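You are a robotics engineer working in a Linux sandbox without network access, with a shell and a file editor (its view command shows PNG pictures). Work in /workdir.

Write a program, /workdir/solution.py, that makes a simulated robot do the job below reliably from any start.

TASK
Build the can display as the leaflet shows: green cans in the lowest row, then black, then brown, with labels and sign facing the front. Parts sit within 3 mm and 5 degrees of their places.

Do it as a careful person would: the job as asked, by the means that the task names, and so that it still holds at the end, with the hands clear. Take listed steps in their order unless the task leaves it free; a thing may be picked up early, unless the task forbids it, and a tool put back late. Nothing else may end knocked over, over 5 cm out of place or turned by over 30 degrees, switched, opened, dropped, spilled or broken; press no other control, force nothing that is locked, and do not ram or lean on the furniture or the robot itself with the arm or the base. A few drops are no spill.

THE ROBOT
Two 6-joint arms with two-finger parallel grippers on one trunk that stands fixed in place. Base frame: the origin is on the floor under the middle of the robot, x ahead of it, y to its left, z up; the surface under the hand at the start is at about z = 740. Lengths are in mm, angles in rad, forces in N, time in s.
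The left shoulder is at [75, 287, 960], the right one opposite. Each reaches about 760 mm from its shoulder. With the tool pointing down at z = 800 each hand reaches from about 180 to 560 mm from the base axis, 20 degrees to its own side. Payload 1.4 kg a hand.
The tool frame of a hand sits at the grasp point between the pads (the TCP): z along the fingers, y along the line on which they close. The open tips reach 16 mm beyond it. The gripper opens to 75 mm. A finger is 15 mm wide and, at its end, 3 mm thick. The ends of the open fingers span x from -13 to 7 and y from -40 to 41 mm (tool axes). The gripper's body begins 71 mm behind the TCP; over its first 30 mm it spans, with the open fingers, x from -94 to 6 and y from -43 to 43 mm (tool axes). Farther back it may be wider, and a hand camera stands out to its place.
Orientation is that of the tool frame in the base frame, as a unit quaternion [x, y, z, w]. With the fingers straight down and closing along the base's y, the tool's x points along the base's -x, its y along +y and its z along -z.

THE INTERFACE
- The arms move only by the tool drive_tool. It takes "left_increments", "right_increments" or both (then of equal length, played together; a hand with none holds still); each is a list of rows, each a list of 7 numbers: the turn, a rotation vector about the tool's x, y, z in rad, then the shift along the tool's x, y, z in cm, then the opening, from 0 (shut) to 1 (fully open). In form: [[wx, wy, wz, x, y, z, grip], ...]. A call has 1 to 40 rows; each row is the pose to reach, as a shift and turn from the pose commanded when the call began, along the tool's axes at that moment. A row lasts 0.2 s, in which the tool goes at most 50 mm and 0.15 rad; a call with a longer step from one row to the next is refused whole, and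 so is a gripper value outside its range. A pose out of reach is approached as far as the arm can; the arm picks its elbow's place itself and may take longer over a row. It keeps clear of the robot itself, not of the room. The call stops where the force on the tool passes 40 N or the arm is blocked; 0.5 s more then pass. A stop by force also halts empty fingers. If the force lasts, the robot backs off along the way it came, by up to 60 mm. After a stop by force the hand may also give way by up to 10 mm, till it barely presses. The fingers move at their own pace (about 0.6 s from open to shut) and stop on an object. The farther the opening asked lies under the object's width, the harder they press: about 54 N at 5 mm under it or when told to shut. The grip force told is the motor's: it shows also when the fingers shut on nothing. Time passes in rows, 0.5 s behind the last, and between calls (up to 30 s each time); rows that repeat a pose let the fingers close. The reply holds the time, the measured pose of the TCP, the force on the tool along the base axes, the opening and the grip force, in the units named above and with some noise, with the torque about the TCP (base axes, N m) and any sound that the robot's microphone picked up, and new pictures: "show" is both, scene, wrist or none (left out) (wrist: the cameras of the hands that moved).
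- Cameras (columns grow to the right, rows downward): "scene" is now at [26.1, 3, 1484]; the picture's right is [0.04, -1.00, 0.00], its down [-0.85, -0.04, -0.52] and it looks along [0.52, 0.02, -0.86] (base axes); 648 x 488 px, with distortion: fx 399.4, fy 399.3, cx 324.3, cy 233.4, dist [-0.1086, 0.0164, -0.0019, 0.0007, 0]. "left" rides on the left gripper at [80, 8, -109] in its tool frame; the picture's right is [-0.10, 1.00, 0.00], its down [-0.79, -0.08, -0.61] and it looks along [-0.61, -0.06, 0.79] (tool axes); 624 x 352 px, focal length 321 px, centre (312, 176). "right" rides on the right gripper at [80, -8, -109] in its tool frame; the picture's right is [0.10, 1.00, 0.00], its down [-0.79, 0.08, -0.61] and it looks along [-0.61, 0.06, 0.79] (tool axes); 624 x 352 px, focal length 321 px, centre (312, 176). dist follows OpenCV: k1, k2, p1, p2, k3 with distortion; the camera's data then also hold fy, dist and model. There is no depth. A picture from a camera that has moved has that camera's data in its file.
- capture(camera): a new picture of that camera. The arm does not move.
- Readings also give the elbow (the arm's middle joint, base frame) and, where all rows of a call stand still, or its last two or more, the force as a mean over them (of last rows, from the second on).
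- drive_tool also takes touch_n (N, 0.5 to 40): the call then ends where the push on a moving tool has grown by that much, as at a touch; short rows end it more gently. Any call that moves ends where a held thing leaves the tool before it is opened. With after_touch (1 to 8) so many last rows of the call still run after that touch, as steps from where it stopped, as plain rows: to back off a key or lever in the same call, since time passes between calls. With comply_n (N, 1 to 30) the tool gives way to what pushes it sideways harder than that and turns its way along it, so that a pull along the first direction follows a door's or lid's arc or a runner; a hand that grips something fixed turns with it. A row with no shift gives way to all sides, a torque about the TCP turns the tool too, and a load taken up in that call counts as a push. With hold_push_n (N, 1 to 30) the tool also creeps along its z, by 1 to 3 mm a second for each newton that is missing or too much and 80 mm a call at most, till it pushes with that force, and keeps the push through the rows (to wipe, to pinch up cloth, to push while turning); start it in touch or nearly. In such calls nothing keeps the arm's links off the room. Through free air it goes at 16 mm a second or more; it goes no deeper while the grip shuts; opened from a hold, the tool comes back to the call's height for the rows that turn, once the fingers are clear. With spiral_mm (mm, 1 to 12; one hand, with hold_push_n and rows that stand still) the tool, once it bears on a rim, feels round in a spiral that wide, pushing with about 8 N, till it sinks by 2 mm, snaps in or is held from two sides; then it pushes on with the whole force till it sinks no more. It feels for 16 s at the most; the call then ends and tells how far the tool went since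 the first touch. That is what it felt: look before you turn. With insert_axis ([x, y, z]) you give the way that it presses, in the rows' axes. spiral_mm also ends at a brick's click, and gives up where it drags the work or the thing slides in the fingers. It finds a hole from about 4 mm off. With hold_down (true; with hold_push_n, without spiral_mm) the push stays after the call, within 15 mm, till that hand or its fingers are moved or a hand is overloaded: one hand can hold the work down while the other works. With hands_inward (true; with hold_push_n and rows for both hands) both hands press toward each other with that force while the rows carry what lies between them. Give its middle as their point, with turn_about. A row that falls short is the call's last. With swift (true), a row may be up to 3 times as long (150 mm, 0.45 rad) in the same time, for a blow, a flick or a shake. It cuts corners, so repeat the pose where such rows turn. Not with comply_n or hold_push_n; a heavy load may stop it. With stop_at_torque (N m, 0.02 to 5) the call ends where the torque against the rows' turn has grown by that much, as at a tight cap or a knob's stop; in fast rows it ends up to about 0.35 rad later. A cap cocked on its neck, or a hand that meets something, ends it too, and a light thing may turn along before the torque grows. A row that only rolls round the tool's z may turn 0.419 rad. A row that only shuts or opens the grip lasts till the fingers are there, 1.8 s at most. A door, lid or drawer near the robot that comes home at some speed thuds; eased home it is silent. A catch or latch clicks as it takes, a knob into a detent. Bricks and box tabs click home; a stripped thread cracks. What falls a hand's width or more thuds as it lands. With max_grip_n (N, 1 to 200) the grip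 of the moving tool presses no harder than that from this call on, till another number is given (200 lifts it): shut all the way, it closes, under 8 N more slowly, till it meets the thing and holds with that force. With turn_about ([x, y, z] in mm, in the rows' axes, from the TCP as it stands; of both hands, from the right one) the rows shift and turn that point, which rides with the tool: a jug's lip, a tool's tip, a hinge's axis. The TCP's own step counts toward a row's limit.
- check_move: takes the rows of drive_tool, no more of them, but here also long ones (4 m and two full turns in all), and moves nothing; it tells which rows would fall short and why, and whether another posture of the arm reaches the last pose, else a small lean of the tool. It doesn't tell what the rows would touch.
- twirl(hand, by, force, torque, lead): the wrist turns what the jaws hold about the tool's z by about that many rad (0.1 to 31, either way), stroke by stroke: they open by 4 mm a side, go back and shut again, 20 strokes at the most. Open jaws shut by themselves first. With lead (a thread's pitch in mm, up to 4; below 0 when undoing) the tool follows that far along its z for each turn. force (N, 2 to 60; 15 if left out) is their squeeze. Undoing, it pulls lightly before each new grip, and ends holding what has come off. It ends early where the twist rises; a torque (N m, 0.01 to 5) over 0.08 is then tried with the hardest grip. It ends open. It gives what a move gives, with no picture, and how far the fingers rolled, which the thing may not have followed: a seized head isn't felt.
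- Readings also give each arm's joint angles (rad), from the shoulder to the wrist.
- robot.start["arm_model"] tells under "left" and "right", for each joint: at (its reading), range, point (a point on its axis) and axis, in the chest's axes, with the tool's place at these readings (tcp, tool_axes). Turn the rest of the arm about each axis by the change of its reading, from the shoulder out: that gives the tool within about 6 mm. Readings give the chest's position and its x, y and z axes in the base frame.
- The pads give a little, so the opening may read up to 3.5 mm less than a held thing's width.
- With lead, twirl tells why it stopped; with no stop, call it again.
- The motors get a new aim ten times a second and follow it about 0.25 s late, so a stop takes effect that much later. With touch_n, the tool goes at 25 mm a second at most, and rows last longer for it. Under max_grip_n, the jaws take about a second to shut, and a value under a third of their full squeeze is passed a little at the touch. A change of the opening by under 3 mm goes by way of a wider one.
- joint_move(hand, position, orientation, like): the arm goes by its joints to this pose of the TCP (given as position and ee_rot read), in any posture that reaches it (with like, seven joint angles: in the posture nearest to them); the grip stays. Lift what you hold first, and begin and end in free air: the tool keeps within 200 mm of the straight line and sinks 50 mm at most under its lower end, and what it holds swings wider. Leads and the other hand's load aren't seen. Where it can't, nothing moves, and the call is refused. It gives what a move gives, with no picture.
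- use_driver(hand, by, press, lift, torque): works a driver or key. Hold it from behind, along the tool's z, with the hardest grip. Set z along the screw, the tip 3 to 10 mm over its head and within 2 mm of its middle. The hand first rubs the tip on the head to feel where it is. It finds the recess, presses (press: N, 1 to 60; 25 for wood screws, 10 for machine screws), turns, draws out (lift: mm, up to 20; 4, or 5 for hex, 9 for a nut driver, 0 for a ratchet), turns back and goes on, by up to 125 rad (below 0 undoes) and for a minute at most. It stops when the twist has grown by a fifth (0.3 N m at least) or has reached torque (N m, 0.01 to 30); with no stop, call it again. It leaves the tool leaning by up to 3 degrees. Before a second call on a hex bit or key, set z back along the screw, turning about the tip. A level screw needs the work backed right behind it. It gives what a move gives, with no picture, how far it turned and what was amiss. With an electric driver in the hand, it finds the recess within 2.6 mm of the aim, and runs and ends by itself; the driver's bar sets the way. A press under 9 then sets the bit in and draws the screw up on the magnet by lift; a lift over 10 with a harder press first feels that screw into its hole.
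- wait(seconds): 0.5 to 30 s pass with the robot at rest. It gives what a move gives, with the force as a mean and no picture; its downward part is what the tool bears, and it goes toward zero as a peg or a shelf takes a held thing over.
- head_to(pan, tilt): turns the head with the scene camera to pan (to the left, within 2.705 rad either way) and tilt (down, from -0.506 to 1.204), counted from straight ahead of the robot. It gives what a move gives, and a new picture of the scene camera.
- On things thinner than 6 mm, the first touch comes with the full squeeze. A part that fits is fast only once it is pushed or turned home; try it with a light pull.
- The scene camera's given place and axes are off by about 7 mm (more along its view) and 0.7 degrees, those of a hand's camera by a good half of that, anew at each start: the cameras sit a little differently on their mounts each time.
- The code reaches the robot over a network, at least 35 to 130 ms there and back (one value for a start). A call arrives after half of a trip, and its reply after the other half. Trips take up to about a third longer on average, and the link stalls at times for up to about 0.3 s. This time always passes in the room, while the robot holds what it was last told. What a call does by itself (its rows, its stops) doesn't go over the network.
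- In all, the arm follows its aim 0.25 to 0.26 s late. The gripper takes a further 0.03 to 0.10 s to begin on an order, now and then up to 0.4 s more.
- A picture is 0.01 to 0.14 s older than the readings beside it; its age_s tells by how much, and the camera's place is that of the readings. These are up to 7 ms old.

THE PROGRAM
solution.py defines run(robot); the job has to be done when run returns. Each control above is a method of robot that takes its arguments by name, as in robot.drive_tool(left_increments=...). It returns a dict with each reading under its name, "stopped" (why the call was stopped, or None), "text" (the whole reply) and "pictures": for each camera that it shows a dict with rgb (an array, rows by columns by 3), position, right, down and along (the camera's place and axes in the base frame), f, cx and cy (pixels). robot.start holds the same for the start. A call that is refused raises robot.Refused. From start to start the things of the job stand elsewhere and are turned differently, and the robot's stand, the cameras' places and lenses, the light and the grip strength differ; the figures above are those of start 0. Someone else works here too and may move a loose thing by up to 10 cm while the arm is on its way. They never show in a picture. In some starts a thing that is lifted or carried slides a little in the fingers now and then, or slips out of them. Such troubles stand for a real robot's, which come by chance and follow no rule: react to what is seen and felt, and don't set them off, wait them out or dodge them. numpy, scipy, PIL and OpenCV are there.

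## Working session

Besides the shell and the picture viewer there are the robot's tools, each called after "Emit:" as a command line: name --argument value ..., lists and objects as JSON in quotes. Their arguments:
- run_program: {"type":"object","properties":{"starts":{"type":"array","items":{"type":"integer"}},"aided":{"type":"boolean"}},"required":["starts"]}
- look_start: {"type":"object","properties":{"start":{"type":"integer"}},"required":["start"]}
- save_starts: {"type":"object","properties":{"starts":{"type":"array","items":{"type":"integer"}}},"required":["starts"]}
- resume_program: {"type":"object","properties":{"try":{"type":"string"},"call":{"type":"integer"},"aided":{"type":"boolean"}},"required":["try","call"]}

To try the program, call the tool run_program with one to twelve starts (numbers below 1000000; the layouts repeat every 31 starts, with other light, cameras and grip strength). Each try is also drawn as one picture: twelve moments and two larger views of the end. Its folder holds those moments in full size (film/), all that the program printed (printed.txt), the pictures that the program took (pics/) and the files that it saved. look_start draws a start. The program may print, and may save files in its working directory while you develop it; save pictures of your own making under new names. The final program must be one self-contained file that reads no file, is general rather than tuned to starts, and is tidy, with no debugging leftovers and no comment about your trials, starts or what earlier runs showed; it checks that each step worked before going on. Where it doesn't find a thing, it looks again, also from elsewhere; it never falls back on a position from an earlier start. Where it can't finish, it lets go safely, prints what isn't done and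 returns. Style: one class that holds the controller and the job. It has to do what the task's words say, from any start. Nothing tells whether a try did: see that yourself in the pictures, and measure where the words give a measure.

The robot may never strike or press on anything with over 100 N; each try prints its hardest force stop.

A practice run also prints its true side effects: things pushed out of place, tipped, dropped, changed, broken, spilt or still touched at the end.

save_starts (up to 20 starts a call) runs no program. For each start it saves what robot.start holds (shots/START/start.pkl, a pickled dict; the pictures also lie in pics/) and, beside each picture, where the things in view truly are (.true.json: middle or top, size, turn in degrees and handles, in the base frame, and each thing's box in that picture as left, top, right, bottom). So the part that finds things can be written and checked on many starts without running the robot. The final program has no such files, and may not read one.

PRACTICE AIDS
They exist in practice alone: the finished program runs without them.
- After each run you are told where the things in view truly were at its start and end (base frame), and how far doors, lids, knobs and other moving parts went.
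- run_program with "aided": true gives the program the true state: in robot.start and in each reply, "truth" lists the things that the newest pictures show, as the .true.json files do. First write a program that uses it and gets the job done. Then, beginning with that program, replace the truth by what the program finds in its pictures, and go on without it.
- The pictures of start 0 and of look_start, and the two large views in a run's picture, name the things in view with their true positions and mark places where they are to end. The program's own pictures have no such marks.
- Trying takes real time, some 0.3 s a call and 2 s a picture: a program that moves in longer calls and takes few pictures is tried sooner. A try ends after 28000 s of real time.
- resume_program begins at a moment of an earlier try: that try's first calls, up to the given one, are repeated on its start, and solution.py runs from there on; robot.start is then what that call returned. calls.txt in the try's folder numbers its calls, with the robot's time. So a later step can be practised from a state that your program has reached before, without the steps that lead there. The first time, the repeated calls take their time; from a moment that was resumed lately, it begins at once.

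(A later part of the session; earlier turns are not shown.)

```bash
cd /workdir; cat src/e_est.py
```

```text
# ------------------------------------------------------------------ the robot at work

STOCK = {'base': 1, 'long row': 2, 'short row': 1, 'side': 2, 'sign': 1, 'can': 8}
REST_FLOOR = TABLE + 8
FREE, TOPPLED = 1e4, 45 * RAD
SURE_OF_FRONT, SURE_OF_TOP, GOOD_PLAN, ATTEMPTS, TRIES = 0.12, 0.5, 12.0, 14, 12
BASE_SPOT, FACING = (366.0, 0.0), -np.pi / 2
BASE_DRAG, BASE_GYRATION = 6.5, 105.0
UNSEEN_ROOM = [((150, -900, 0), (1000, 900, TABLE + 185)), ((620, -900, 0), (1000, 900, 1200)),
               ((-300, 465, 0), (1000, 900, 2000))]
# Per arm: the place of its root; zero, flex, sag and play of its joints; its camera's mount; the remainder.
ARM_DOUBT = np.array([spread(18, 1.0), [0.03, 0.03, 0.04, 0.08, 0.06, 0.06], [0.15] * 3 + [0.4] * 3,
                      [0.002] * 3 + [0.02] * 3, [0.003] * 6, spread((3, 3, 4.5), 0.3), spread(0.7, 0.17)])
JOINT_DRIFT = np.array([0.02, 0.02, 0.03, 0.1, 0.07, 0.07])
JOLT = np.array([[0.2], [0.15], [0.3], [0.1], [0.5], [0], [3]])
ROOT, ERRORS, MOUNT, SLACK = 0, slice(1, 5), 5, 6


class DisplayBuilder:
    """Keeps a picture of the world, moves the arms in it and builds the display."""

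    def __init__(self, robot):
        self.robot = robot
        self.random = np.random.default_rng(0)
        self.state, self.covariance = np.zeros(0), np.zeros((0, 0))
        self.head = Record(name='scene', slot=self.allot(spread((6, 6, 9), 0.6)))
        self.left, self.right = self.hands = [self.make_hand(name) for name in ('left', 'right')]
        self.parts, self.base, self.backdrop = [], None, None
        self.setbacks, self.shyness = 0, 0.0
        self.room = Record(parent=None, pose=shift(), slot=self.allot(np.zeros(6)), front=175.0, left=450.0,
                           rest=[], solids=solids_of(UNSEEN_ROOM, shift()))
        self.places = make_places()
        self.take_readings(robot.start)

    def make_hand(self, name):
        start = self.robot.start
        arm = arm_geometry(start, name)
        joints = np.array(start[name + '_joint angles'])[JOINTS]
        tool = shift(*arm.root) @ link_frames(arm, joints)[6]
        view = make_view(start['pictures'][name])
        mask_own_hand(view, inverse(tool) @ view.told, FULL_OPENING)
        return Record(name=name, arm=arm, slot=self.allot(ARM_DOUBT.ravel()), joints=joints, aim=joints, command=tool,
                      mount=inverse(tool) @ view.told, field=Record(mask=view.mask, focal=view.focal, centre=view.centre),
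                      grip=FULL_OPENING, lag=np.zeros(6),
                      way=np.full(6, STILL), lags=FRICTION_LAG.copy(), side=1 if name == 'left' else -1, held=None)

    # ---- what is believed about arms, cameras and parts

    def allot(self, doubt):
        first = len(self.state)
        self.state = np.concatenate([self.state, np.zeros(len(doubt))])
        self.covariance = np.pad(self.covariance, (0, len(doubt)))
        self.covariance[first:, first:] = np.diag(np.square(doubt))
        return np.arange(first, len(self.state))

    def errors(self, hand):
        return self.state[hand.slot].reshape(-1, 6)

    def true_joints(self, hand):
        terms = error_terms(hand.arm, hand.joints, hand.joints - hand.aim)
        return hand.joints + (terms * self.errors(hand)[ERRORS]).sum(axis=0)

    def root(self, hand):
        return shift(*hand.arm.root) @ nudge(self.errors(hand)[ROOT])

    def links(self, hand, joints):
        frames = self.root(hand) @ link_frames(hand.arm, joints)
        frames[..., 6, :, :] = frames[..., 6, :, :] @ nudge(self.errors(hand)[SLACK])
        return frames

    def frame(self, thing):
        """The true pose of a hand, a view or a part, and its nudge per change of the state."""
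        rates = np.zeros((6, len(self.state)))
        if thing is None:
            return shift(), rates
        if hasattr(thing, 'arm'):
            frames = self.links(thing, self.true_joints(thing))
            tool = frames[6]
            axes, pivots = joint_axes(thing.arm, frames)
            twists = np.c_[np.cross(axes, tool[:3, 3] - pivots) @ tool[:3, :3], axes @ tool[:3, :3]].T
            terms = error_terms(thing.arm, thing.joints, thing.joints - thing.aim)
            rates[:, thing.slot] = np.hstack([adjoint(inverse(tool) @ self.root(thing)),
                                              *(twists * term for term in terms), np.zeros((6, 6)), np.eye(6)])
            return tool, rates
        local = thing.pose @ nudge(self.state[thing.slot])
        outer, rates = self.frame(thing.parent)
        rates = adjoint(inverse(local)) @ rates
        rates[:, thing.slot] += np.eye(6)
        return outer @ local, rates

    def where(self, thing):
        return self.frame(thing)[0]

    def relation(self, viewer, thing):
        """The pose of a thing as seen from another, and its nudge per change of the state."""
        (a, a_rates), (b, b_rates) = self.frame(viewer), self.frame(thing)
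        seen = inverse(a) @ b
        return seen, b_rates - adjoint(inverse(seen)) @ a_rates

    def doubt(self, viewer, thing):
        rates = self.relation(viewer, thing)[1]
        return rates @ self.covariance @ rates.T

    def fuse(self, viewer, thing, seen, information):
        """Takes in a measured pose of a thing: one iterated Kalman update."""
        total = np.zeros(len(self.state))
        for _ in range(3):
            expected, rates = self.relation(viewer, thing)
            cross = self.covariance @ rates.T
            gain = cross @ np.linalg.solve(np.eye(6) + information @ rates @ cross, information)
            step = gain @ (offset(expected, seen) + rates @ total) - total
            self.state, total = self.state + step, total + step
        self.covariance = self.covariance - gain @ cross.T
        self.covariance = (self.covariance + self.covariance.T) / 2
        for part in self.parts:
            part.pose = part.pose @ nudge(self.state[part.slot])
            self.state[part.slot] = 0

    def pin(self, viewer, thing, seen, doubt):
        self.fuse(viewer, thing, seen, np.diag(1 / np.square(doubt)))

    def loosen(self, part, doubt):
        self.covariance[part.slot, part.slot] += np.square(doubt)

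    def restate(self, slot, rates):
        """Lets these numbers of the state stand for this mix of the old ones."""
        self.covariance[slot] = rates @ self.covariance
        self.covariance[:, slot] = self.covariance @ rates.T

    def attach(self, part, parent):
        """Makes a part ride with a hand or another part, or with nothing."""
        part.pose, rates = self.relation(parent, part)
        part.parent = parent
        self.restate(part.slot, rates)

    def put(self, part, parent, t, doubt):
        """Forgets where a part was and takes it to be at t."""
        part.parent, part.pose = parent, t
        self.restate(part.slot, np.zeros((6, len(self.state))))
        self.loosen(part, doubt)

    def turn_belief(self, part, turn):
        """Turns what is believed of a part into a pose in which it has the same outline."""
        part.pose = part.pose @ turn
        self.restate(part.slot, adjoint(inverse(turn)) @ np.eye(len(self.state))[part.slot])

    def take_readings(self, reply):
        for hand in self.hands:
            joints = np.array(reply[hand.name + '_joint angles'])[JOINTS]
            if reply.get('stopped'):
                hand.command = shift(*hand.arm.root) @ link_frames(hand.arm, joints)[6]
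                hand.aim = joints
            kept, slack = np.exp(-norm(joints - hand.joints) / 0.6), hand.slot[-6:]
            self.state[slack] *= kept
            self.restate(slack, kept * np.eye(len(self.state))[slack])
            self.covariance[slack, slack] += (1 - kept ** 2) * ARM_DOUBT[SLACK] ** 2
            swing = np.minimum(np.abs(joints - hand.aim - hand.lag), 0.05)
            self.covariance[hand.slot[6:12], hand.slot[6:12]] += (JOINT_DRIFT * swing) ** 2
            hand.joints, hand.lag, hand.opening = joints, joints - hand.aim, reply[hand.name + '_grip_width']

    def of_kind(self, *kinds):
        return [part for part in self.parts if part.shape.kind in kinds]

    def known(self, *kinds):
        return [part for part in self.of_kind(*kinds) if not part.lost]

    def solids(self, parts):
        return [solid for part in parts for solid in solids_of(part.shape.boxes, self.where(part), part.shape.round)]

    def in_room(self, solids):
        t = self.where(self.room)
        return [(t @ middle, half, is_round) for middle, half, is_round in solids]

    def balls(self, hand):
        return arm_balls(self.links(hand, self.true_joints(hand)), hand.opening)

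    # ---- seeing

    def picture(self, camera):
        """A new view from the head or a hand."""
        view = make_view(self.robot.capture(camera=camera.name)['pictures'][camera.name])
        if camera is self.head:
            view.parent, view.pose, view.slot = None, view.told, camera.slot
            return view
        view.parent, view.pose, view.slot = camera, camera.mount, camera.slot.reshape(-1, 6)[MOUNT]
        if camera.opening > FULL_OPENING - 3 and np.trace(self.doubt(camera, view)[:3, :3]) > 0.5:
            self.match_fingers(view, camera)
        mask_own_hand(view, self.relation(camera, view)[0], camera.opening)
        view.maps.clear()
        return view

    def match_fingers(self, view, hand):
        """Finds how the camera really sits on the hand, from the fingers in its picture."""
        expected = self.relation(view, hand)[0]
        edges = finger_edges(hand.opening)
        edges = edges[project(view, apply(expected, edges[:, 0]))[:, 1] < 255]
        fit = match(view, edges, expected, self.doubt(view, hand), self.random)
        if fit.share > 0.5 and fit.lead > 0.05:
            self.take_fit(view, hand, fit)

    def take_fit(self, view, thing, fit):
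        """Takes in a fit. A hand sees the panel that it holds on edge, which tells nothing of its slip."""
        floor = np.diag(spread(0.1 + norm(fit.pose[:3, 3]) / 1500, 0.1) ** 2)
        if view.parent is not None and thing is view.parent.held and thing.shape.pale:
            floor += np.diag(spread((20, 0, 20), (0, 20, 0)) ** 2)
        self.fuse(view, thing, fit.seen, fit.information @ inverse(np.eye(6) + floor @ fit.information))

    def unhidden(self, view, camera, points, part=None):
        """Which points of the room this view shows. The part that they lie on hides none of them."""
        shown = in_picture(view, apply(inverse(camera), points))
        if shown.any():
            eye, rest = camera[:3, 3], points[shown]
            if not hasattr(view, 'solids'):
                view.solids = [(other, self.solids([other])) for other in self.parts if not other.lost]
                view.balls = [self.balls(hand) for hand in self.hands if hand is not view.parent]
            solids = self.in_room(self.room.rest) + [solid for other, own in view.solids if other is not part for solid in own]
            hidden = behind_solids(eye, rest, solids, -0.3)
            for centres, radii in view.balls:
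                hidden |= behind_balls(eye, rest, centres, radii + 5)
            shown[shown] = ~hidden
        return shown

    def visible_edges(self, view, camera, shape, t, part=None):
        eye = apply(inverse(t), camera[:3, 3])
        edges = facing_edges(shape, eye)
        edges = edges[self.unhidden(view, camera, apply(t, edges[:, 0]), part)]
        if shape.round:
            return edges
        return edges[~behind_solids(eye, edges[:, 0], solids_of(shape.boxes[:3] if shape.pegs else shape.boxes, shift()), -0.6)]

    def fit_part(self, view, part, leeway=0.0):
        """The fit of a part in a view, or None if too little of it is in sight."""
        camera, t = self.where(view), self.where(part)
        edges = self.visible_edges(view, camera, part.shape, t, part)
        if len(edges) < 25:
            return None
        doubt = self.doubt(view, part) + np.diag(spread(0.3, 0.1) ** 2 + leeway ** 2)
        fit = match(view, edges, inverse(camera) @ t, doubt, self.random)
        moved = norm(project(view, apply(fit.pose, edges[:, 0])) - project(view, apply(inverse(camera) @ t, edges[:, 0])))
        if moved.mean() > 6:
            edges = self.visible_edges(view, t @ inverse(fit.pose), part.shape, t, part)
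            if len(edges) < 25:
                return None
            again = refine(view, edges, inverse(camera) @ t, doubt, fit.pose)
            vars(fit).update(vars(again))
        fit.count = len(edges)
        fit.good = fit.share > 0.5 and fit.lead > 0.06 and fit.surprise < 30
        return fit

    def look(self, camera):
        """Takes a picture and brings every part in it up to date. Gives the view."""
        view = self.picture(camera)
        view.seen = []
        self.match_all(view)
        self.match_each(view)
        if len(view.odd) > len(view.seen):
            self.loosen(camera, spread(2, 0.2) if camera is self.head else (ARM_DOUBT * JOLT).ravel())
            self.match_all(view)
            self.match_each(view)
        for part, share in view.odd:
            if part.parent is None:
                leeway = self.standing_doubt(part.shape, 6, 2.5)
                fit = self.fit_part(view, part, leeway)
                if fit and fit.good and fit.share > max(0.62, min(share + 0.15, 0.75)):
                    self.loosen(part, leeway)
                    self.take_fit(view, part, fit)
                    view.seen.append(part.number)
        view.missed = [part.number for part, share in view.odd if share < 0.35 and part.number not in view.seen]
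        for number in view.missed:
            self.parts[number].misses += 1
        for number in view.seen:
            self.parts[number].misses = 0
            self.read_print(view, self.parts[number])
        return view

    def match_all(self, view):
        """Where the camera's pose is in doubt, finds it from all standing parts at once."""
        parts = [part for part in self.parts if not part.lost and (part.parent is None or part.place)]
        if not parts or np.trace(self.doubt(view, parts[0])[:3, :3]) < 25:
            return
        camera, anchor = self.where(view), self.where(parts[0])
        edges = []
        for part in parts:
            t = self.where(part)
            own, t = self.visible_edges(view, camera, part.shape, t, part), inverse(anchor) @ t
            edges.append(own @ t[:3, :3].T + np.outer(np.eye(5)[0], t[:3, 3]))
        edges = np.vstack(edges)
        if len(edges) > 60:
            fit = match(view, edges, inverse(camera) @ anchor, self.doubt(view, parts[0]), self.random)
            if fit.share > 0.2 and fit.lead > 0.03:
                middle = shift(*edges[:, 0].mean(axis=0))
                rough = adjoint(middle) * spread(3, 0.8)
                self.fuse(view, parts[0], fit.seen, fit.information @ inverse(np.eye(6) + rough @ rough.T @ fit.information))

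    def match_each(self, view):
        """Fits the parts one by one, the best shown first. Those in sight that do not fit are odd."""
        eye = self.where(view)
        waiting = [(len(self.visible_edges(view, eye, part.shape, self.where(part), part)), part.number)
                   for part in self.parts if not part.lost and part.number not in view.seen]
        waiting = [self.parts[i] for count, i in sorted(waiting, reverse=True) if count >= 25]
        for _ in range(2):
            before, view.odd = len(view.seen), []
            for part in waiting:
                fit = self.fit_part(view, part)
                if fit and fit.good:
                    self.take_fit(view, part, fit)
                    view.seen.append(part.number)
                elif fit:
                    view.odd.append((part, fit.share))
            waiting = [part for part in waiting if part.number not in view.seen]
            if len(view.seen) == before:
                break

    def read_print(self, view, part):
        """Learns from what is printed on a part which way it faces."""
        camera, t = self.where(view), self.where(part)
        scale = view.focal[0] / norm(t[:3, 3] - camera[:3, 3])

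        def sample(points, normals, least=0.2):
            points, normals = apply(t, points), normals @ t[:3, :3].T
            facing = (unit(camera[:3, 3] - points) * normals).sum(axis=-1)
            shown = self.unhidden(view, camera, points.reshape(-1, 3), part).reshape(facing.shape)
            colours = np.maximum(colours_at(view, project(view, apply(inverse(camera), points))), 0) + 8
            return colours, shown * np.maximum(facing - least, 0)

        if part.shape.round:
            colours, weights = sample(26.2 * LABEL_NORMALS + LABEL_HEIGHTS[:, None, None] * EZ, LABEL_NORMALS)
            if weights.sum() > 100:
                self.read_label(part, colours, weights, np.sqrt(weights.sum()) * scale / 20)
        elif part.shape.marks is not None and part.front < 2 * SURE_OF_FRONT:
            for sign in (1, -1):
                colours, weights = sample(part.shape.marks * (sign, sign, 1), -sign * EY,
                                          max(0.2, 1.3 / scale / part.shape.print_size))
                greenness = np.log(colours[:, 1] / colours[:, 0]) - part.shape.plain
                part.front += sign * scale * np.mean(weights * np.clip(greenness / 0.1, -1, 1.5))
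            if part.front < 0:
                self.turn_belief(part, spin(Z, np.pi))
                part.front *= -1

    def read_label(self, part, colours, weights, worth):
        """Learns a can's colour, where its label's front is and, after a fall, which end is its top."""
        scores, upended = (max((label_match(colours[::way, ::way], weights[::way, ::way], colour) for colour in ROW_COLOURS), key=np.max)
                           for way in (1, -1))
        part.top += worth * (scores.max() - upended.max())
        if part.top < 0 and part.parent is None and tilt_of(part.pose) > TOPPLED:
            part.top, part.label, part.front = -part.top, 0 * part.label, 0.0
            return self.turn_belief(part, about(part.shape.middle, spin(X, np.pi)))
        turn, lead = lead_of(scores)
        worth *= np.clip(lead / 0.2, 0.2, 1)
        part.tones.append((*label_tones(colours, weights, turn), worth))
        part.label = 0.6 * part.label + worth * scores
        turn, part.front = lead_of(part.label)
        part.label = np.roll(part.label, -turn)
        self.turn_belief(part, spin(Z, turn * RAD))

    def colour_of(self, can):
        """The three greenest cans are the green ones, and the two brownest of the rest the brown."""
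        def tone(part, which):
            tones = np.array(part.tones + [(-0.1, -0.5, 0.01)])
            return np.average(tones[:, which], weights=tones[:, 2])

        cans = sorted(self.of_kind('can'), key=lambda part: -tone(part, 0))
        cans[3:] = sorted(cans[3:], key=lambda part: -tone(part, 1))
        return ('green', 'green', 'green', 'brown', 'brown', 'black', 'black', 'black')[
            [part.number for part in cans].index(can.number)]

    def search(self, view, shape, floor, low, high, most, part=None):
        """Fits of a shape, upright on this floor, in places that no other part takes. The best come first."""
        camera = self.where(view)
        taken = self.solids([other for other in self.parts if other is not part and not other.lost])
        doubt = np.diag(spread((3, 3, 5), (0.5, 0.5, 2)) ** 2)
        fits = []
        for t, merit in candidates(view, camera, shape, floor, low, high, 6 + 2 * most):
            edges = self.visible_edges(view, camera, shape, t, part)
            if len(edges) >= (30 if shape.round else 60) and np.mean(distances(apply(t, shape.hull), taken) < 0) < 0.1:
                fits.append(match(view, edges, inverse(camera) @ t, doubt, self.random))
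                fits[-1].place, fits[-1].merit = t, merit
        return sorted((fit for fit in fits if fit.share > 0.4), key=lambda fit: -fit.merit - 0.3 * fit.share)

    def relief(self, part):
        """For each cell of FLOOR_PLAN, about the height at which a part would come to lie."""
        heights = FLOOR_PLAN[..., Z]
        rest = [(shift(z=-6) @ t, *more) for t, *more in self.in_room(self.room.rest)]
        for t, half, is_round in rest + self.solids([other for other in self.known(*STOCK) if other is not part]):
            under = distances(FLOOR_PLAN + (t[Z, 3] - TABLE) * EZ, [(t, half, is_round)]) < 0
            heights = np.maximum(heights, under * (t[Z, 3] + np.abs(t[Z, :3]) @ half))
        return heights

    def fallen_poses(self, views, part, near, reach):
        """The poses in which a part may have come to lie near another pose, the best shown first."""
        shape, heights, middle = part.shape, self.relief(part), apply(near, part.shape.middle)
        cameras = [self.where(view) for view in views]

        def maps_for(mm):
            for view, camera in zip(views, cameras):
                blur = mm * view.focal[0] / norm(middle - camera[:3, 3])
                old = edge_maps(self.backdrop, view.mask, blur).clip(0) if view.parent is None else 0
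                yield edge_maps(view.image, view.mask, blur) - 0.6 * old

        def settle(t, far, step):
            moves = np.array([*product(*[np.arange(-far, far + 1, step)] * 2, [0])]) + self.random.uniform(-0.5, 0.5, 3) * step
            hull = apply(t, shape.hull[::3])
            moves[:, Z] = (heights[cells_of(hull + moves[:, None])] - hull[:, Z]).max(axis=1)
            merits = sum(merits_of(view, own, shape, inverse(camera) @ t, moves @ camera[:3, :3])
                         for view, own, camera in zip(views, maps, cameras))
            merits -= 3e-4 * norm((apply(t, shape.middle) + moves - middle)[:, :2])
            return Record(merit=merits.max(), pose=shift(*moves[merits.argmax()]) @ t)

        def ranked(trials):
            return sorted(trials, key=lambda trial: -trial.merit)

        grid = 5 if shape.round else 8
        maps = list(maps_for(0.6 * grid))
        poses = flat(*middle[:2], yaw_of(near)) @ tumbles(shape, self.random) @ shift(*-shape.middle)
        trials = ranked(settle(t, reach, grid) for t in [near, *poses])[:24]
        maps = list(maps_for(2.5))
        for degrees in (4.5, 2.3):
            turns = [about(shape.middle, nudge(self.random.normal(0, spread(0, degrees * (i > 0))))) for i in range(13)]
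            trials = ranked(ranked(settle(trial.pose @ turn, 8, 2.7) for turn in turns)[0] for trial in trials)
        return [trial.pose for trial in trials]

    def find_fallen(self, overhead, close, part, near, reach):
        """Looks in two views at once for a part that has fallen near a pose. Gives the best share of hits, and where."""
        best = (0.0, near)
        for t in self.fallen_poses([overhead, close], part, near, reach)[:8]:
            self.suppose(part, t)
            fits = [self.fit_part(view, part) for view in (close, overhead)]
            if fits[0] and fits[0].count > 45:
                best = max(best, ((2 * fits[0].share + (fits[1].share if fits[1] else 0.45)) / 3, t), key=lambda entry: entry[0])
        return best

    def suppose(self, part, t):
        """Takes a fallen part to lie about at t."""
        doubt = adjoint(shift(*part.shape.middle)) * spread(4, 3)
        self.put(part, None, t, np.zeros(6))
        self.covariance[np.ix_(part.slot, part.slot)] = doubt @ doubt.T

    def discover(self, view):
        """Adds the parts that this view shows and that were not known yet, or were lost."""
        for kind, count in STOCK.items():
            shape, wanted = SHAPES[kind], count - len(self.known(kind))
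            floor = REST_FLOOR if shape.pale else TABLE
            for fit in self.search(view, shape, floor, (180, -620), (800, 620), wanted) if wanted else []:
                overlap = np.mean(distances(apply(fit.place, shape.hull), self.solids(self.known(*STOCK))) < 2)
                if len(self.known(kind)) < count and overlap < 0.1:
                    if len(self.of_kind(kind)) < count:
                        self.parts.append(Record(number=len(self.parts), shape=shape, slot=self.allot(np.zeros(6)),
                                                 lost=True, fallen=False, top=FREE, place=None))
                    part = next(part for part in self.of_kind(kind) if part.lost)
                    vars(part).update(lost=False, misses=0, front=0.0, tones=[], label=np.zeros(360))
                    self.put(part, None, fit.place, self.standing_doubt(shape, 30, 5))
                    self.take_fit(view, part, fit)
        vars(view).pop('solids', None)

    @staticmethod
    def standing_doubt(shape, mm, degrees):
        lean = {'side': (1.5, 0.1), 'sign': (3.0, 0.1)}.get(shape.kind, (0.03, 0.03))
        return spread((mm, mm, 0.2), (*lean, degrees))
```

```bash
cd /workdir; cat dev/h.py; cat dev/fake.py; cat dev/mo.py; python3 dev/mo.py 037_start4 2 0.8 404 405 408 416 | tail -1; ls runs/037_start4/v04* | tr '\n' ' '
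```

```text
import glob,pickle,sys,time,cv2,numpy as np
exec(''.join(open(f).read() for f in sorted(glob.glob('/workdir/src/*.py'))))
np.set_printoptions(precision=2,suppress=True,linewidth=200)
NAMES={'display base':'base','stepped side':'side','three-well shelf':'long row','two-well shelf':'short row','header sign':'sign'}
def truth_parts(T):
    return [(NAMES.get(t['name'],'can'),flat(*t['centre'][:2],t['yaw']*RAD,t['foot_top_z'][0]),t['name']) for t in T if t['name'] in NAMES or 'slim' in t['name']]
def compare(b,T):
    o=[]
    for p in b.parts:
        w=b.where(p); c=[t for k,t,n in truth_parts(T) if k==p.shape.kind]
        t=min(c,key=lambda t:norm(t[:3,3]-w[:3,3])); o.append('%s%d(%.0f,%.0f,%.0f)'%(p.shape.kind[:2],p.number,*(w-t)[:2,3],0 if p.shape.round else wrap(yaw_of(w)-yaw_of(t),np.pi)/RAD))
    return ' '.join(o)
def draw(b,v,s=1.5,parts=None):
    im=cv2.resize(np.clip(v.image*np.where(v.mask,1,.6)[...,None],0,255).astype(np.uint8)[:,:,::-1],None,fx=s,fy=s,interpolation=cv2.INTER_CUBIC); C=b.where(v); vars(v).pop('solids',None)
    for p in b.parts if parts is None else parts:
        if p.lost: continue
        t=b.where(p); e=b.visible_edges(v,C,p.shape,t,p); col=(0,255,0) if p.number in getattr(v,'seen',[]) else (0,0,255) if p.number in getattr(v,'missed',[]) else (255,0,255)
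        for u in project(v,apply(inverse(C)@t,e[:,0])): cv2.circle(im,tuple(np.round(((u+.5)*s-.5)*16).astype(int)),11,col,-1,cv2.LINE_AA,4)
    return im[::-1,::-1].copy() if v.parent is not None else im
def montage(ims,cols,out='/workdir/dev/a.png'):
    H=max(i.shape[0] for i in ims);W=max(i.shape[1] for i in ims); ims=[cv2.copyMakeBorder(i,0,H-i.shape[0],0,W-i.shape[1],0) for i in ims]
    while len(ims)%cols: ims.append(ims[0]*0)
    cv2.imwrite(out,np.vstack([np.hstack(ims[i:i+cols]) for i in range(0,len(ims),cols)]))
import zlib,os
class FakeCam:
    def capture(s,camera): return s.r
def load_look(run,n):
    z,cam,p,T=pickle.load(open('/workdir/runs/%s/look_%d.pkl'%(run,n),'rb')); b=DisplayBuilder.__new__(DisplayBuilder); vars(b).update(pickle.loads(zlib.decompress(z)))
    vars(b).setdefault('setbacks',0); vars(b).setdefault('shyness',0.)
    for q in b.parts: q.shape=SHAPES[q.shape.kind]; vars(q).setdefault('fallen',False); vars(q).setdefault('top',FREE)
    p['rgb']=cv2.imdecode(p['rgb'],1); b.robot=FakeCam(); b.robot.r={'pictures':{cam:p}}
    return b,{'scene':b.head,'left':b.left,'right':b.right}[cam],T
exec(open('/workdir/dev/h.py').read())
import traceback
ALL=pickle.load(open('dev/layouts.pkl','rb')); ROOMS=pickle.load(open('dev/rooms.pkl','rb')); COL={'corn':'green','hot':'black','sweet pepper':'brown'}
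def nm(p): return '%s%d'%(p.shape.kind[:2],p.number)
class Fk(DisplayBuilder):
    def __init__(s,n):
        R=Record(Refused=KeyError,start=pickle.load(open('shots/%d/start.pkl'%n,'rb'))); super().__init__(R); s.log=[]; s.rows=0; s.looks=0; s.target=None
        s.covariance*=0.001
        for k,t,name in truth_parts(ALL[n]):
            sh=SHAPES[k]; p=Record(number=len(s.parts),shape=sh,parent=None,pose=t,lost=False,fallen=False,top=FREE,slot=s.allot(np.zeros(6)),place=None,front=1.0,tones=[],label=np.zeros(360),share=1,hits=5,misses=0,col=([v for a,v in COL.items() if a in name]+[None])[0]); s.parts.append(p)
        s.base,=s.of_kind('base'); [setattr(pl,'parent',s.base) for pl in s.places]; global find_room; find_room=lambda v,c:ROOMS[n]
        s.map_room(Record(parent=None,pose=shift(),slot=s.head.slot))
        for h in s.hands:
            tool = shift(240, 360 * h.side, 1080) @ spin(Z, 0.3 * h.side) @ spin(Y, -0.6) @ DOWN; h.joints=h.aim=s.joints_for(h,tool)[0]
    def colour_of(s,p): return p.col
    def look(s,c): s.looks+=1; return Record(seen=[p.number for p in s.parts],missed=[],odd=[])
    def aims_for(s,h,path,wrench=None): return path
    def follow(s,h,path,free=True,**k): s.drive(h,np.array(path))
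    def drive(s,h,aims,grips=None,**k):
        s.rows+=len(aims)+3; h.joints=h.aim=np.clip(aims[-1],*h.arm.limits.T)
        if grips: h.grip=grips[-1]; h.opening=h.grip if h.grip>0 else s.target
    def reach_for(s,h,p,g):
        s.target=GRASPS[p.shape.kind].widths[g]; s.log.append('%s:%s/%.0f'%(h.name[0].upper(),nm(p),180-tilt_of(GRASPS[p.shape.kind].tools[g])/RAD)); super().reach_for(h,p,g)
    def shunt(s,p,spot): s.log.append('[shunt(%.0f,%.0f)>(%.0f,%.0f)'%(*s.where(p)[:2,3],*spot[:2,3])); super().shunt(p,spot); s.log[-1]+=']'
    def drag(s,h,g,way): s.log.append('drag(%.0f,%.0f,%.0f)'%(*way[-1][:2,3],yaw_of(way[-1])/RAD)); super().drag(h,g,way)
    def work_in(s,h,pl,stray): s.glide(h,[s.where(pl.parent)@pl.pose@t@inverse(h.held.pose) for ph in WAYS_IN[pl.kind].phases for t in ph.poses]); return True
    def line_up(s,*a): pass
    def enter_slot(s,*a): pass
    def take_post(s,*a): pass
    def miss(s,p,pl):
        m=super().miss(p,pl); return (0,0,0) if m[0]<8 else m
    def plan(s,p,goals,for_good):
        r=super().plan(p,goals,for_good); s.cost=r[0]; return r
    def pick(s,h,p,g,*a): super().pick(h,p,g,*a); s.log[-1]+='$%.0f'%s.plan_cost
    def plan(s,p,goals,for_good):
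        r=super().plan(p,goals,for_good); p.cost=r[0]; return r
    @property
    def plan_cost(s): return [h.held for h in s.hands if h.held is not None][0].cost
def print_(*a): B.log.append('!'+' '.join(map(str,a[1:]))+'!')
def top(b,k=.45):
    im=np.full((int(700*k),int(1300*k),3),255,np.uint8)
    def P(p): return np.round(np.c_[650-p[:,1],850-p[:,0]]*k).astype(np.int32)
    def sol(S,c):
        for t,h,r in S:
            if r: cv2.circle(im,tuple(P(t[None,:3,3])[0].tolist()),int(h[0]*k),c,1)
            else: cv2.polylines(im,[P(apply(t,[(h[0]*a,h[1]*c_,0) for a,c_ in((1,1),(1,-1),(-1,-1),(-1,1))]))],True,c,1)
    sol(b.in_room(b.room.solids+b.room.rest),(150,150,150)); cv2.polylines(im,[P(np.array([(b.room.front,-700),(b.room.front,b.room.left),(900,b.room.left)]))],False,(200,150,100),1)
    for p in b.parts: sol(b.solids([p]),{'can':(0,150,0),'base':(0,0,255)}.get(p.shape.kind,(200,0,0)))
    return im
if __name__=='__main__':
  upto=int(sys.argv[1]); ims=[]; _p=print
  for n in (map(int,sys.argv[2:]) if len(sys.argv)>2 else range(31)):
    B=b=Fk(n); t0=time.time(); print=print_; i0=top(b)
    try:
        b.persist(b.set_base)
        for pl in b.places[:upto]: b.log.append('|'); b.persist(b.fill,pl)
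        r='OK'
    except Exception as e: r='FAIL '+(str(e) if isinstance(e,TimeoutError) else traceback.format_exc())
    print=_p; L=[x for i,x in enumerate(b.log) if i==0 or x!=b.log[i-1]]
    print(n,r,'%.0fs cpu, %d s, %d looks:'%(time.time()-t0,b.rows*.2,b.looks),*L,flush=True); im=top(b); cv2.putText(im,str(n),(5,20),0,.7,(0,0,0),2); ims.append(im)
  montage(ims,3 if len(ims)<13 else 4,'dev/a%s.png'%(sys.argv[2] if len(sys.argv)>2 else ''))
import sys,glob,cv2,numpy as np
# mo.py run cols scale n1 n2 ... (a-b ranges)
d='/workdir/runs/'+sys.argv[1]; cols=int(sys.argv[2]); k=float(sys.argv[3]); F={int(f[-8:-4]):f for f in glob.glob(d+'/v*.jpg')}; sel=[]
for a in sys.argv[4:]:
    lo,hi=(a.split('-')*2)[:2] if '-' not in a else a.split('-'); sel+=[F[n] for n in sorted(F) if int(lo)<=n<=int(hi)]
ims=[]
for f in sel:
    im=cv2.imread(f)
    if im.shape[0]>600: n=im[:32,:90].copy(); im=im[130:658,60:996].copy(); im[:32,:90]=n
    ims.append(cv2.resize(im,None,fx=k,fy=k,interpolation=cv2.INTER_AREA))
while len(ims)%cols: ims.append(ims[0]*0)
cv2.imwrite('/workdir/dev/a.png',np.vstack([np.hstack(ims[i:i+cols]) for i in range(0,len(ims),cols)]))
runs/037_start4/v0401.jpg runs/037_start4/v0405.jpg runs/037_start4/v0406.jpg runs/037_start4/v0408.jpg runs/037_start4/v0411.jpg runs/037_start4/v0413.jpg runs/037_start4/v0416.jpg runs/037_start4/v0418.jpg runs/037_start4/v0421.jpg runs/037_start4/v0422.jpg runs/037_start4/v0425.jpg runs/037_start4/v0428.jpg runs/037_start4/v0430.jpg runs/037_start4/v0433.jpg runs/037_start4/v0435.jpg runs/037_start4/v0438.jpg runs/037_start4/v0439.jpg runs/037_start4/v0442.jpg runs/037_start4/v0445.jpg runs/037_start4/v0447.jpg runs/037_start4/v0450.jpg runs/037_start4/v0452.jpg runs/037_start4/v0455.jpg runs/037_start4/v0456.jpg runs/037_start4/v0459.jpg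 runs/037_start4/v0462.jpg runs/037_start4/v0464.jpg runs/037_start4/v0467.jpg runs/037_start4/v0469.jpg runs/037_start4/v0472.jpg runs/037_start4/v0473.jpg runs/037_start4/v0476.jpg runs/037_start4/v0479.jpg runs/037_start4/v0481.jpg runs/037_start4/v0484.jpg runs/037_start4/v0486.jpg runs/037_start4/v0489.jpg runs/037_start4/v0490.jpg runs/037_start4/v0493.jpg runs/037_start4/v0496.jpg runs/037_start4/v0498.jpg 
```

```bash
cd /workdir; cat src/c_shapes.py src/a_geo.py
```

```text
# ------------------------------------------------------------------ the parts
# A part's origin is the middle of its underside. Its front is -y; a side's low step is at -x.

BASE_TOP, SLOT_X, SLOT_HALF, SLOT_DEPTH = 25.0, 115.0, 105.5, 14.0
STEPS = ((-75.0, 28.0), (-13.0, 58.0), (49.0, 88.0))
POST_X, POST_TOP, POST_NOTCH, SIGN_NOTCH = 93.0, 175.0, 15.0, 8.0
SHELF_TOP, WELL_DEPTH, PEG_HEIGHT = 12.0, 5.0, 16.3
WELLS = {'long row': (-75.0, 0.0, 75.0), 'short row': (-40.0, 40.0)}
CAN_RADIUS, CAN_TOP = 26.5, 56.0
ROW_COLOURS = ('green', 'black', 'brown')
STANDING = spin(X, np.pi / 2)
NONE = np.zeros(3)


def edge(a, b, faces, darker=NONE, step=4.0):
    """Samples of an edge: point, direction, the normals of its two faces, and the darker way."""
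    a, b = np.array(a, float), np.array(b, float)
    count = max(1, round(norm(b - a) / step))
    samples = np.tile(np.array([a, unit(b - a), *faces, darker], float), (count, 1, 1))
    samples[:, 0] += np.outer((np.arange(count) + 0.5) / count, b - a)
    return samples


def ring(x, z, radius, count, darker=0.0):
    """The rim of a round hole in a level face."""
    out = spin(Z, np.arange(count) * 2 * np.pi / count)[:, :3, X]
    return np.stack([(x, 0, z) + radius * out, np.cross(EZ, out), EZ + 0 * out, -out, -darker * out], axis=1)


def rectangle(x0, x1, y0, y1):
    return [(x0, y0), (x1, y0), (x1, y1), (x0, y1)]


def sides_of(outline):
    corners = np.c_[outline, np.zeros(len(outline))]
    ends = np.roll(corners, -1, axis=0)
    normals = unit(np.cross(ends - corners, EZ))
    return zip(corners, ends, normals, np.roll(normals, 1, axis=0))


def prism(outline, low, high, step=4.0):
    edges = []
    for a, b, normal, before in sides_of(outline):
        edges += [edge(a + high * EZ, b + high * EZ, (EZ, normal), step=step),
                  edge(a + low * EZ, b + low * EZ, (-EZ, normal), step=step),
                  edge(a + low * EZ, a + high * EZ, (before, normal), step=step)]
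    return np.vstack(edges)


def dark_patch(outline, height):
    return np.vstack([edge(a + height * EZ, b + height * EZ, (EZ, NONE), -normal)
                      for a, b, normal, _ in sides_of(outline)])


def make_shape(kind, edges, boxes, kg, **more):
    """Boxes are (low corner, high corner). Marks are points of the front that are greener than plain."""
    boxes = np.array(boxes, float)
    corners = np.array([corner for box in boxes for corner in product(*box.T)])
    shape = Record(kind=kind, edges=edges, boxes=boxes, kg=kg, pegs=(), slits=(), marks=None, round=False,
                   middle=corners.mean(axis=0), hull=np.vstack([corners, edges[::4, 0]]), symmetric=False, pale=False)
    vars(shape).update(more)
    return shape


def front_marks(half, y, heights):
    return np.array([(x, y, z) for x in np.linspace(-half, half, 21) for z in heights])


def base_shape():
    slots = [dark_patch(rectangle(x - 5, x + 5, -SLOT_HALF, SLOT_HALF), BASE_TOP) for x in (-SLOT_X, SLOT_X)]
    edges = np.vstack([prism(rectangle(-135, 135, -120, 120), 0, BASE_TOP, 5), *slots])
    return make_shape('base', edges, [((-135, -120, 0), (135, 120, BASE_TOP))], 1.0,
                      marks=front_marks(85, -120, (10, 12.5, 15)), plain=-0.14, print_size=8, symmetric=True,
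                      slits=[(x, y, BASE_TOP) for x in (-SLOT_X, SLOT_X) for y in range(-90, 91, 20)])


def side_shape():
    outline = [(-105, 0), (105, 0), (105, 175), (96.25, 175), (96.25, 160), (89.75, 160), (89.75, 175),
               (81, 175), (81, 88), (19, 88), (19, 58), (-43, 58), (-43, 28), (-105, 28)]
    boxes = [((x, -4.5, 0), (105, 4.5, z)) for x, z in ((-105, 28), (-43, 58), (19, 88), (81, 175))]
    shape = make_shape('side', prism(outline, -4.5, 4.5, 3.5) @ STANDING[:3, :3].T, boxes, 0.08,
                       pegs=[(x, z, PEG_HEIGHT, 3.8) for x, z in STEPS], middle=np.array([33.0, 0, 49]), pale=True)
    shape.hull = np.vstack([shape.hull, [(x, 0, z + PEG_HEIGHT) for x, z in STEPS]])
    return shape


def shelf_shape(kind):
    edges = [prism(rectangle(-128, 128, -30, 30), 0, SHELF_TOP, 5)]
    edges += [ring(x, SHELF_TOP, 27.3, 36) for x in WELLS[kind]]
    edges += [ring(x, SHELF_TOP, 4.1, 10, darker=1.0) for x in (-SLOT_X, SLOT_X)]
    return make_shape(kind, np.vstack(edges), [((-128, -30, 0), (128, 30, SHELF_TOP))], 0.09, symmetric=True)


def sign_shape():
    outline = [(-128, 0), (-120.5, 0), (-120.5, 8), (-109.5, 8), (-109.5, 0), (109.5, 0), (109.5, 8),
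               (120.5, 8), (120.5, 0), (128, 0), (128, 60), (-128, 60)]
    edges = np.vstack([prism(outline, -2.5, 2.5, 3.5), dark_patch(rectangle(-104.5, 104.5, 9.5, 53.5), 2.5)])
    return make_shape('sign', edges @ STANDING[:3, :3].T, [((-128, -2.5, 0), (128, 2.5, 60))], 0.05,
                      marks=front_marks(95, -2.5, (15, 22, 48)), plain=0.05, print_size=40, symmetric=True, pale=True)


def can_shape():
    rim = ring(0, CAN_TOP - 1, CAN_RADIUS, 40)
    box = ((-CAN_RADIUS, -CAN_RADIUS, 0), (CAN_RADIUS, CAN_RADIUS, CAN_TOP))
    hull = np.vstack([rim[::3, 0] * (1, 1, 0) + z * EZ for z in (0, CAN_TOP / 2, CAN_TOP)])
    return make_shape('can', rim, [box], 0.13, round=True, hull=hull)


def finger_edges(opening):
    """The outline of both fingers in the tool's frame, as the hand's own camera sees it."""
    edges = []
    for side in (1, -1):
        for a, b, darker in (((5, -0.15, TIP), (-5.6, -0.15, TIP), -EZ),
                             ((-5.6, -0.15, TIP), (-42.8, 1, -30), EY),
                             ((8.5, 1.3, TIP), (9, 6.2, -13.8), -EY),
                             ((9, 6.2, -13.8), (9.3, 21, -50), -EY)):
            a, b = (np.array([a, b]) + EY * opening / 2) * (1, side, 1)
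            edges.append(edge(a, b, (EX, NONE), darker * (1, side, 1), 2.0))
    return np.vstack(edges)


def outline_from(shape, eye):
    """A shape's edges, with the outlines of its round pieces as they lie for this eye."""
    if shape.round:
        toward = unit(eye * (1, 1, 0))
        graze = np.arccos(min(1.0, CAN_RADIUS / max(norm(eye[:2]), 1)))
        out = -shape.edges[:, 3]
        facing = out @ toward > np.cos(graze)
        arcs = []
        for keep, radius, z in ((~facing & (eye[Z] > CAN_TOP), 26.5, 55.3), (~facing & (eye[Z] < 0), 26.3, 0.5),
                                (facing, 26.2, 53.0), (facing, 26.2, 3.0), (facing, 26.3, 0.5)):
            arc = shape.edges[keep].copy()
            arc[:, 0] = out[keep] * radius + z * EZ
            arc[:, 2:4] = unit(eye - arc[:, 0])[:, None] * [[1], [0]]
            arcs.append(arc)
        if graze > 0.2:
            for way in apply(spin(Z, np.array([graze, -graze])), [toward])[:, 0]:
                arcs.append(edge(26.2 * way + 4 * EZ, 26.2 * way + 51 * EZ, (toward, NONE), step=3.5))
        return np.vstack(arcs)
    edges = [shape.edges]
    for x, z, height, radius in shape.pegs:
        toward = unit((eye - (x, 0, 0)) * (1, 1, 0))
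        for way in (np.cross(EZ, toward), np.cross(toward, EZ)):
            foot = (x, 0, z) + radius * way
            edges.append(edge(foot + 2 * EZ, foot + (height - radius) * EZ, (toward, NONE), step=3.0))
    return np.vstack(edges)


def facing_edges(shape, eye):
    edges = outline_from(shape, eye)
    rays = unit(eye - edges[:, 0])
    facing = np.einsum('nkj,nj->nk', edges[:, 2:4], rays).max(axis=1) > 0.08
    return edges[facing & (np.abs((edges[:, 1] * rays).sum(axis=1)) < 0.95)]


def tumbles(shape, random):
    """Turns that a part may take in a fall: a can or a panel topples, a shelf comes to lie askew."""
    if shape.round:
        return np.array([shift(), *spin(Z, np.arange(0, 180, 7) * RAD) @ STANDING])
    yaw, pitch, roll = random.normal(0, (0.45, 0.13, 0.08), (900 if shape.pale else 300, 3)).T
    roll += shape.pale * np.clip(random.uniform(-2.6, 2.6, len(roll)), -np.pi / 2, np.pi / 2)
    return spin(Z, yaw) @ spin(Y, pitch) @ spin(X, roll)


SHAPES = {shape.kind: shape for shape in (
    base_shape(), side_shape(), shelf_shape('long row'), shelf_shape('short row'), sign_shape(), can_shape())}


# ------------------------------------------------------------------ solids: what is in the way

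def solids_of(boxes, t, is_round=False):
    """Each solid is (pose of its middle, half sizes, whether it is a cylinder)."""
    return [(t @ shift(*(low + high) / 2), (high - low) / 2, is_round) for low, high in np.array(boxes, float)]


def distances(points, solids):
    """The signed distance from each point to the nearest of the solids, up to 200 mm."""
    cloud = points.reshape(-1, 3)
    nearest = np.full(len(cloud), 200.0)
    for t, half, is_round in solids:
        local = np.abs((cloud - t[:3, 3]) @ t[:3, :3])
        beyond = local - half
        if is_round:
            beyond[:, X], beyond[:, Y] = np.hypot(local[:, X], local[:, Y]) - half[X], -1e3
        worst = np.maximum(np.maximum(beyond[:, X], beyond[:, Y]), beyond[:, Z])
        near = np.flatnonzero(worst < nearest)
        exact = norm(np.maximum(beyond[near], 0)) + np.minimum(worst[near], 0)
        nearest[near] = np.minimum(nearest[near], exact)
    return nearest.reshape(points.shape[:-1])


def behind_solids(eye, points, solids, grow):
    """Whether the solids, grown by so much, hide each point from the eye."""
    hidden = np.zeros(len(points), bool)
    for t, half, is_round in solids:
        start, way = (points - t[:3, 3]) @ t[:3, :3], (eye - points) @ t[:3, :3] + 1e-9
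        a, b = (-half - grow - start) / way, (half + grow - start) / way
        enter, leave = np.minimum(a, b), np.maximum(a, b)
        if is_round:
            speed = (way[:, :2] ** 2).sum(axis=1)
            middle = -(start * way)[:, :2].sum(axis=1) / speed
            chord = middle ** 2 - ((start[:, :2] ** 2).sum(axis=1) - (half[X] + grow) ** 2) / speed
            chord = np.sqrt(np.maximum(chord, 0))
            enter[:, X], leave[:, X] = middle - chord, middle + chord
        hidden |= np.maximum(enter.max(axis=1), 0) < np.minimum(leave.min(axis=1), 1)
    return hidden


def behind_balls(eye, points, centres, radii):
    rays, to_ball = points - eye, centres - eye
    length = norm(rays)[:, None]
    along = rays @ to_ball.T / length
    return (((to_ball ** 2).sum(axis=1) - along ** 2 < radii ** 2) & (along > 0) & (along < length)).any(axis=1)
"""Builds the can display: base turned to the front, sides, shelves, sign, then the cans.

Every picture is matched against edge models of the parts. One Kalman filter holds the
parts' poses together with the errors of the arms and cameras. Units are mm, rad and N.
"""
from contextlib import suppress
from itertools import product
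from types import SimpleNamespace as Record

import cv2
import numpy as np
from scipy.ndimage import gaussian_filter
from scipy.sparse.csgraph import dijkstra
from scipy.spatial.transform import Rotation

RAD = np.pi / 180
X, Y, Z = range(3)
EX, EY, EZ = np.eye(3)
TABLE = 740.0


# ------------------------------------------------------------------ poses (4 x 4 matrices)

def norm(v):
    return np.linalg.norm(v, axis=-1)


def unit(v):
    v = np.asarray(v, float)
    return v / np.maximum(norm(v), 1e-9)[..., None]


def wrap(angle, period=2 * np.pi):
    return (angle + period / 2) % period - period / 2


def pose(position, rotation):
    t = np.eye(4)
    t[:3, 3], t[:3, :3] = position, rotation
    return t


def shift(x=0.0, y=0.0, z=0.0):
    return pose((x, y, z), np.eye(3))


def spin(axis, angle):
    """The turn about X, Y or Z; an array of angles gives an array of poses."""
    t = np.tile(np.eye(4), np.shape(angle) + (1, 1))
    a, b = (axis + 1) % 3, (axis + 2) % 3
    t[..., a, a] = t[..., b, b] = np.cos(angle)
    t[..., b, a], t[..., a, b] = np.sin(angle), -np.sin(angle)
    return t


def flat(x, y, yaw, z=TABLE):
    return shift(x, y, z) @ spin(Z, yaw)


def about(point, motion):
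    return shift(*point) @ motion @ shift(*-np.asarray(point, float))


def inverse(t):
    return np.linalg.inv(t)


def apply(t, points):
    return np.asarray(points, float) @ np.swapaxes(t[..., :3, :3], -1, -2) + (
        t[..., None, :3, 3] if t.ndim > 2 else t[:3, 3])


def nudge(vector):
    """The pose with this shift (first three numbers) and rotation vector (last three)."""
    return pose(vector[:3], cv2.Rodrigues(np.array(vector[3:], float))[0])


def offset(a, b):
    """The vector v for which a @ nudge(v) is b."""
    step = inverse(a) @ b
    return np.concatenate([step[:3, 3], Rotation.from_matrix(step[:3, :3]).as_rotvec()])


def adjoint(t):
    """Turns a small nudge of the frame t into the same motion, as a nudge of t's parent."""
    result = np.zeros((6, 6))
    result[:3, :3] = result[3:, 3:] = t[:3, :3]
    result[:3, 3:] = np.cross(t[:3, 3], t[:3, :3].T).T
    return result


def between(a, b, step, turn):
    """Poses on the straight way from a (left out) to b, at most this far apart."""
    v = offset(a, b)
    count = int(max(norm(v[:3]) / step, norm(v[3:]) / turn)) + 1
    return [a @ nudge(v * (i + 1) / count) for i in range(count)]


def yaw_of(t):
    return np.arctan2(t[1, 0] - t[0, 1], t[0, 0] + t[1, 1])


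def tilt_of(t):
    return np.arccos(np.clip(t[2, 2], -1, 1))


def spread(mm, degrees):
    """Six standard deviations of a nudge, from one or three numbers for shift and turn each."""
    return np.concatenate([np.ones(3) * mm, np.ones(3) * degrees * RAD])
```

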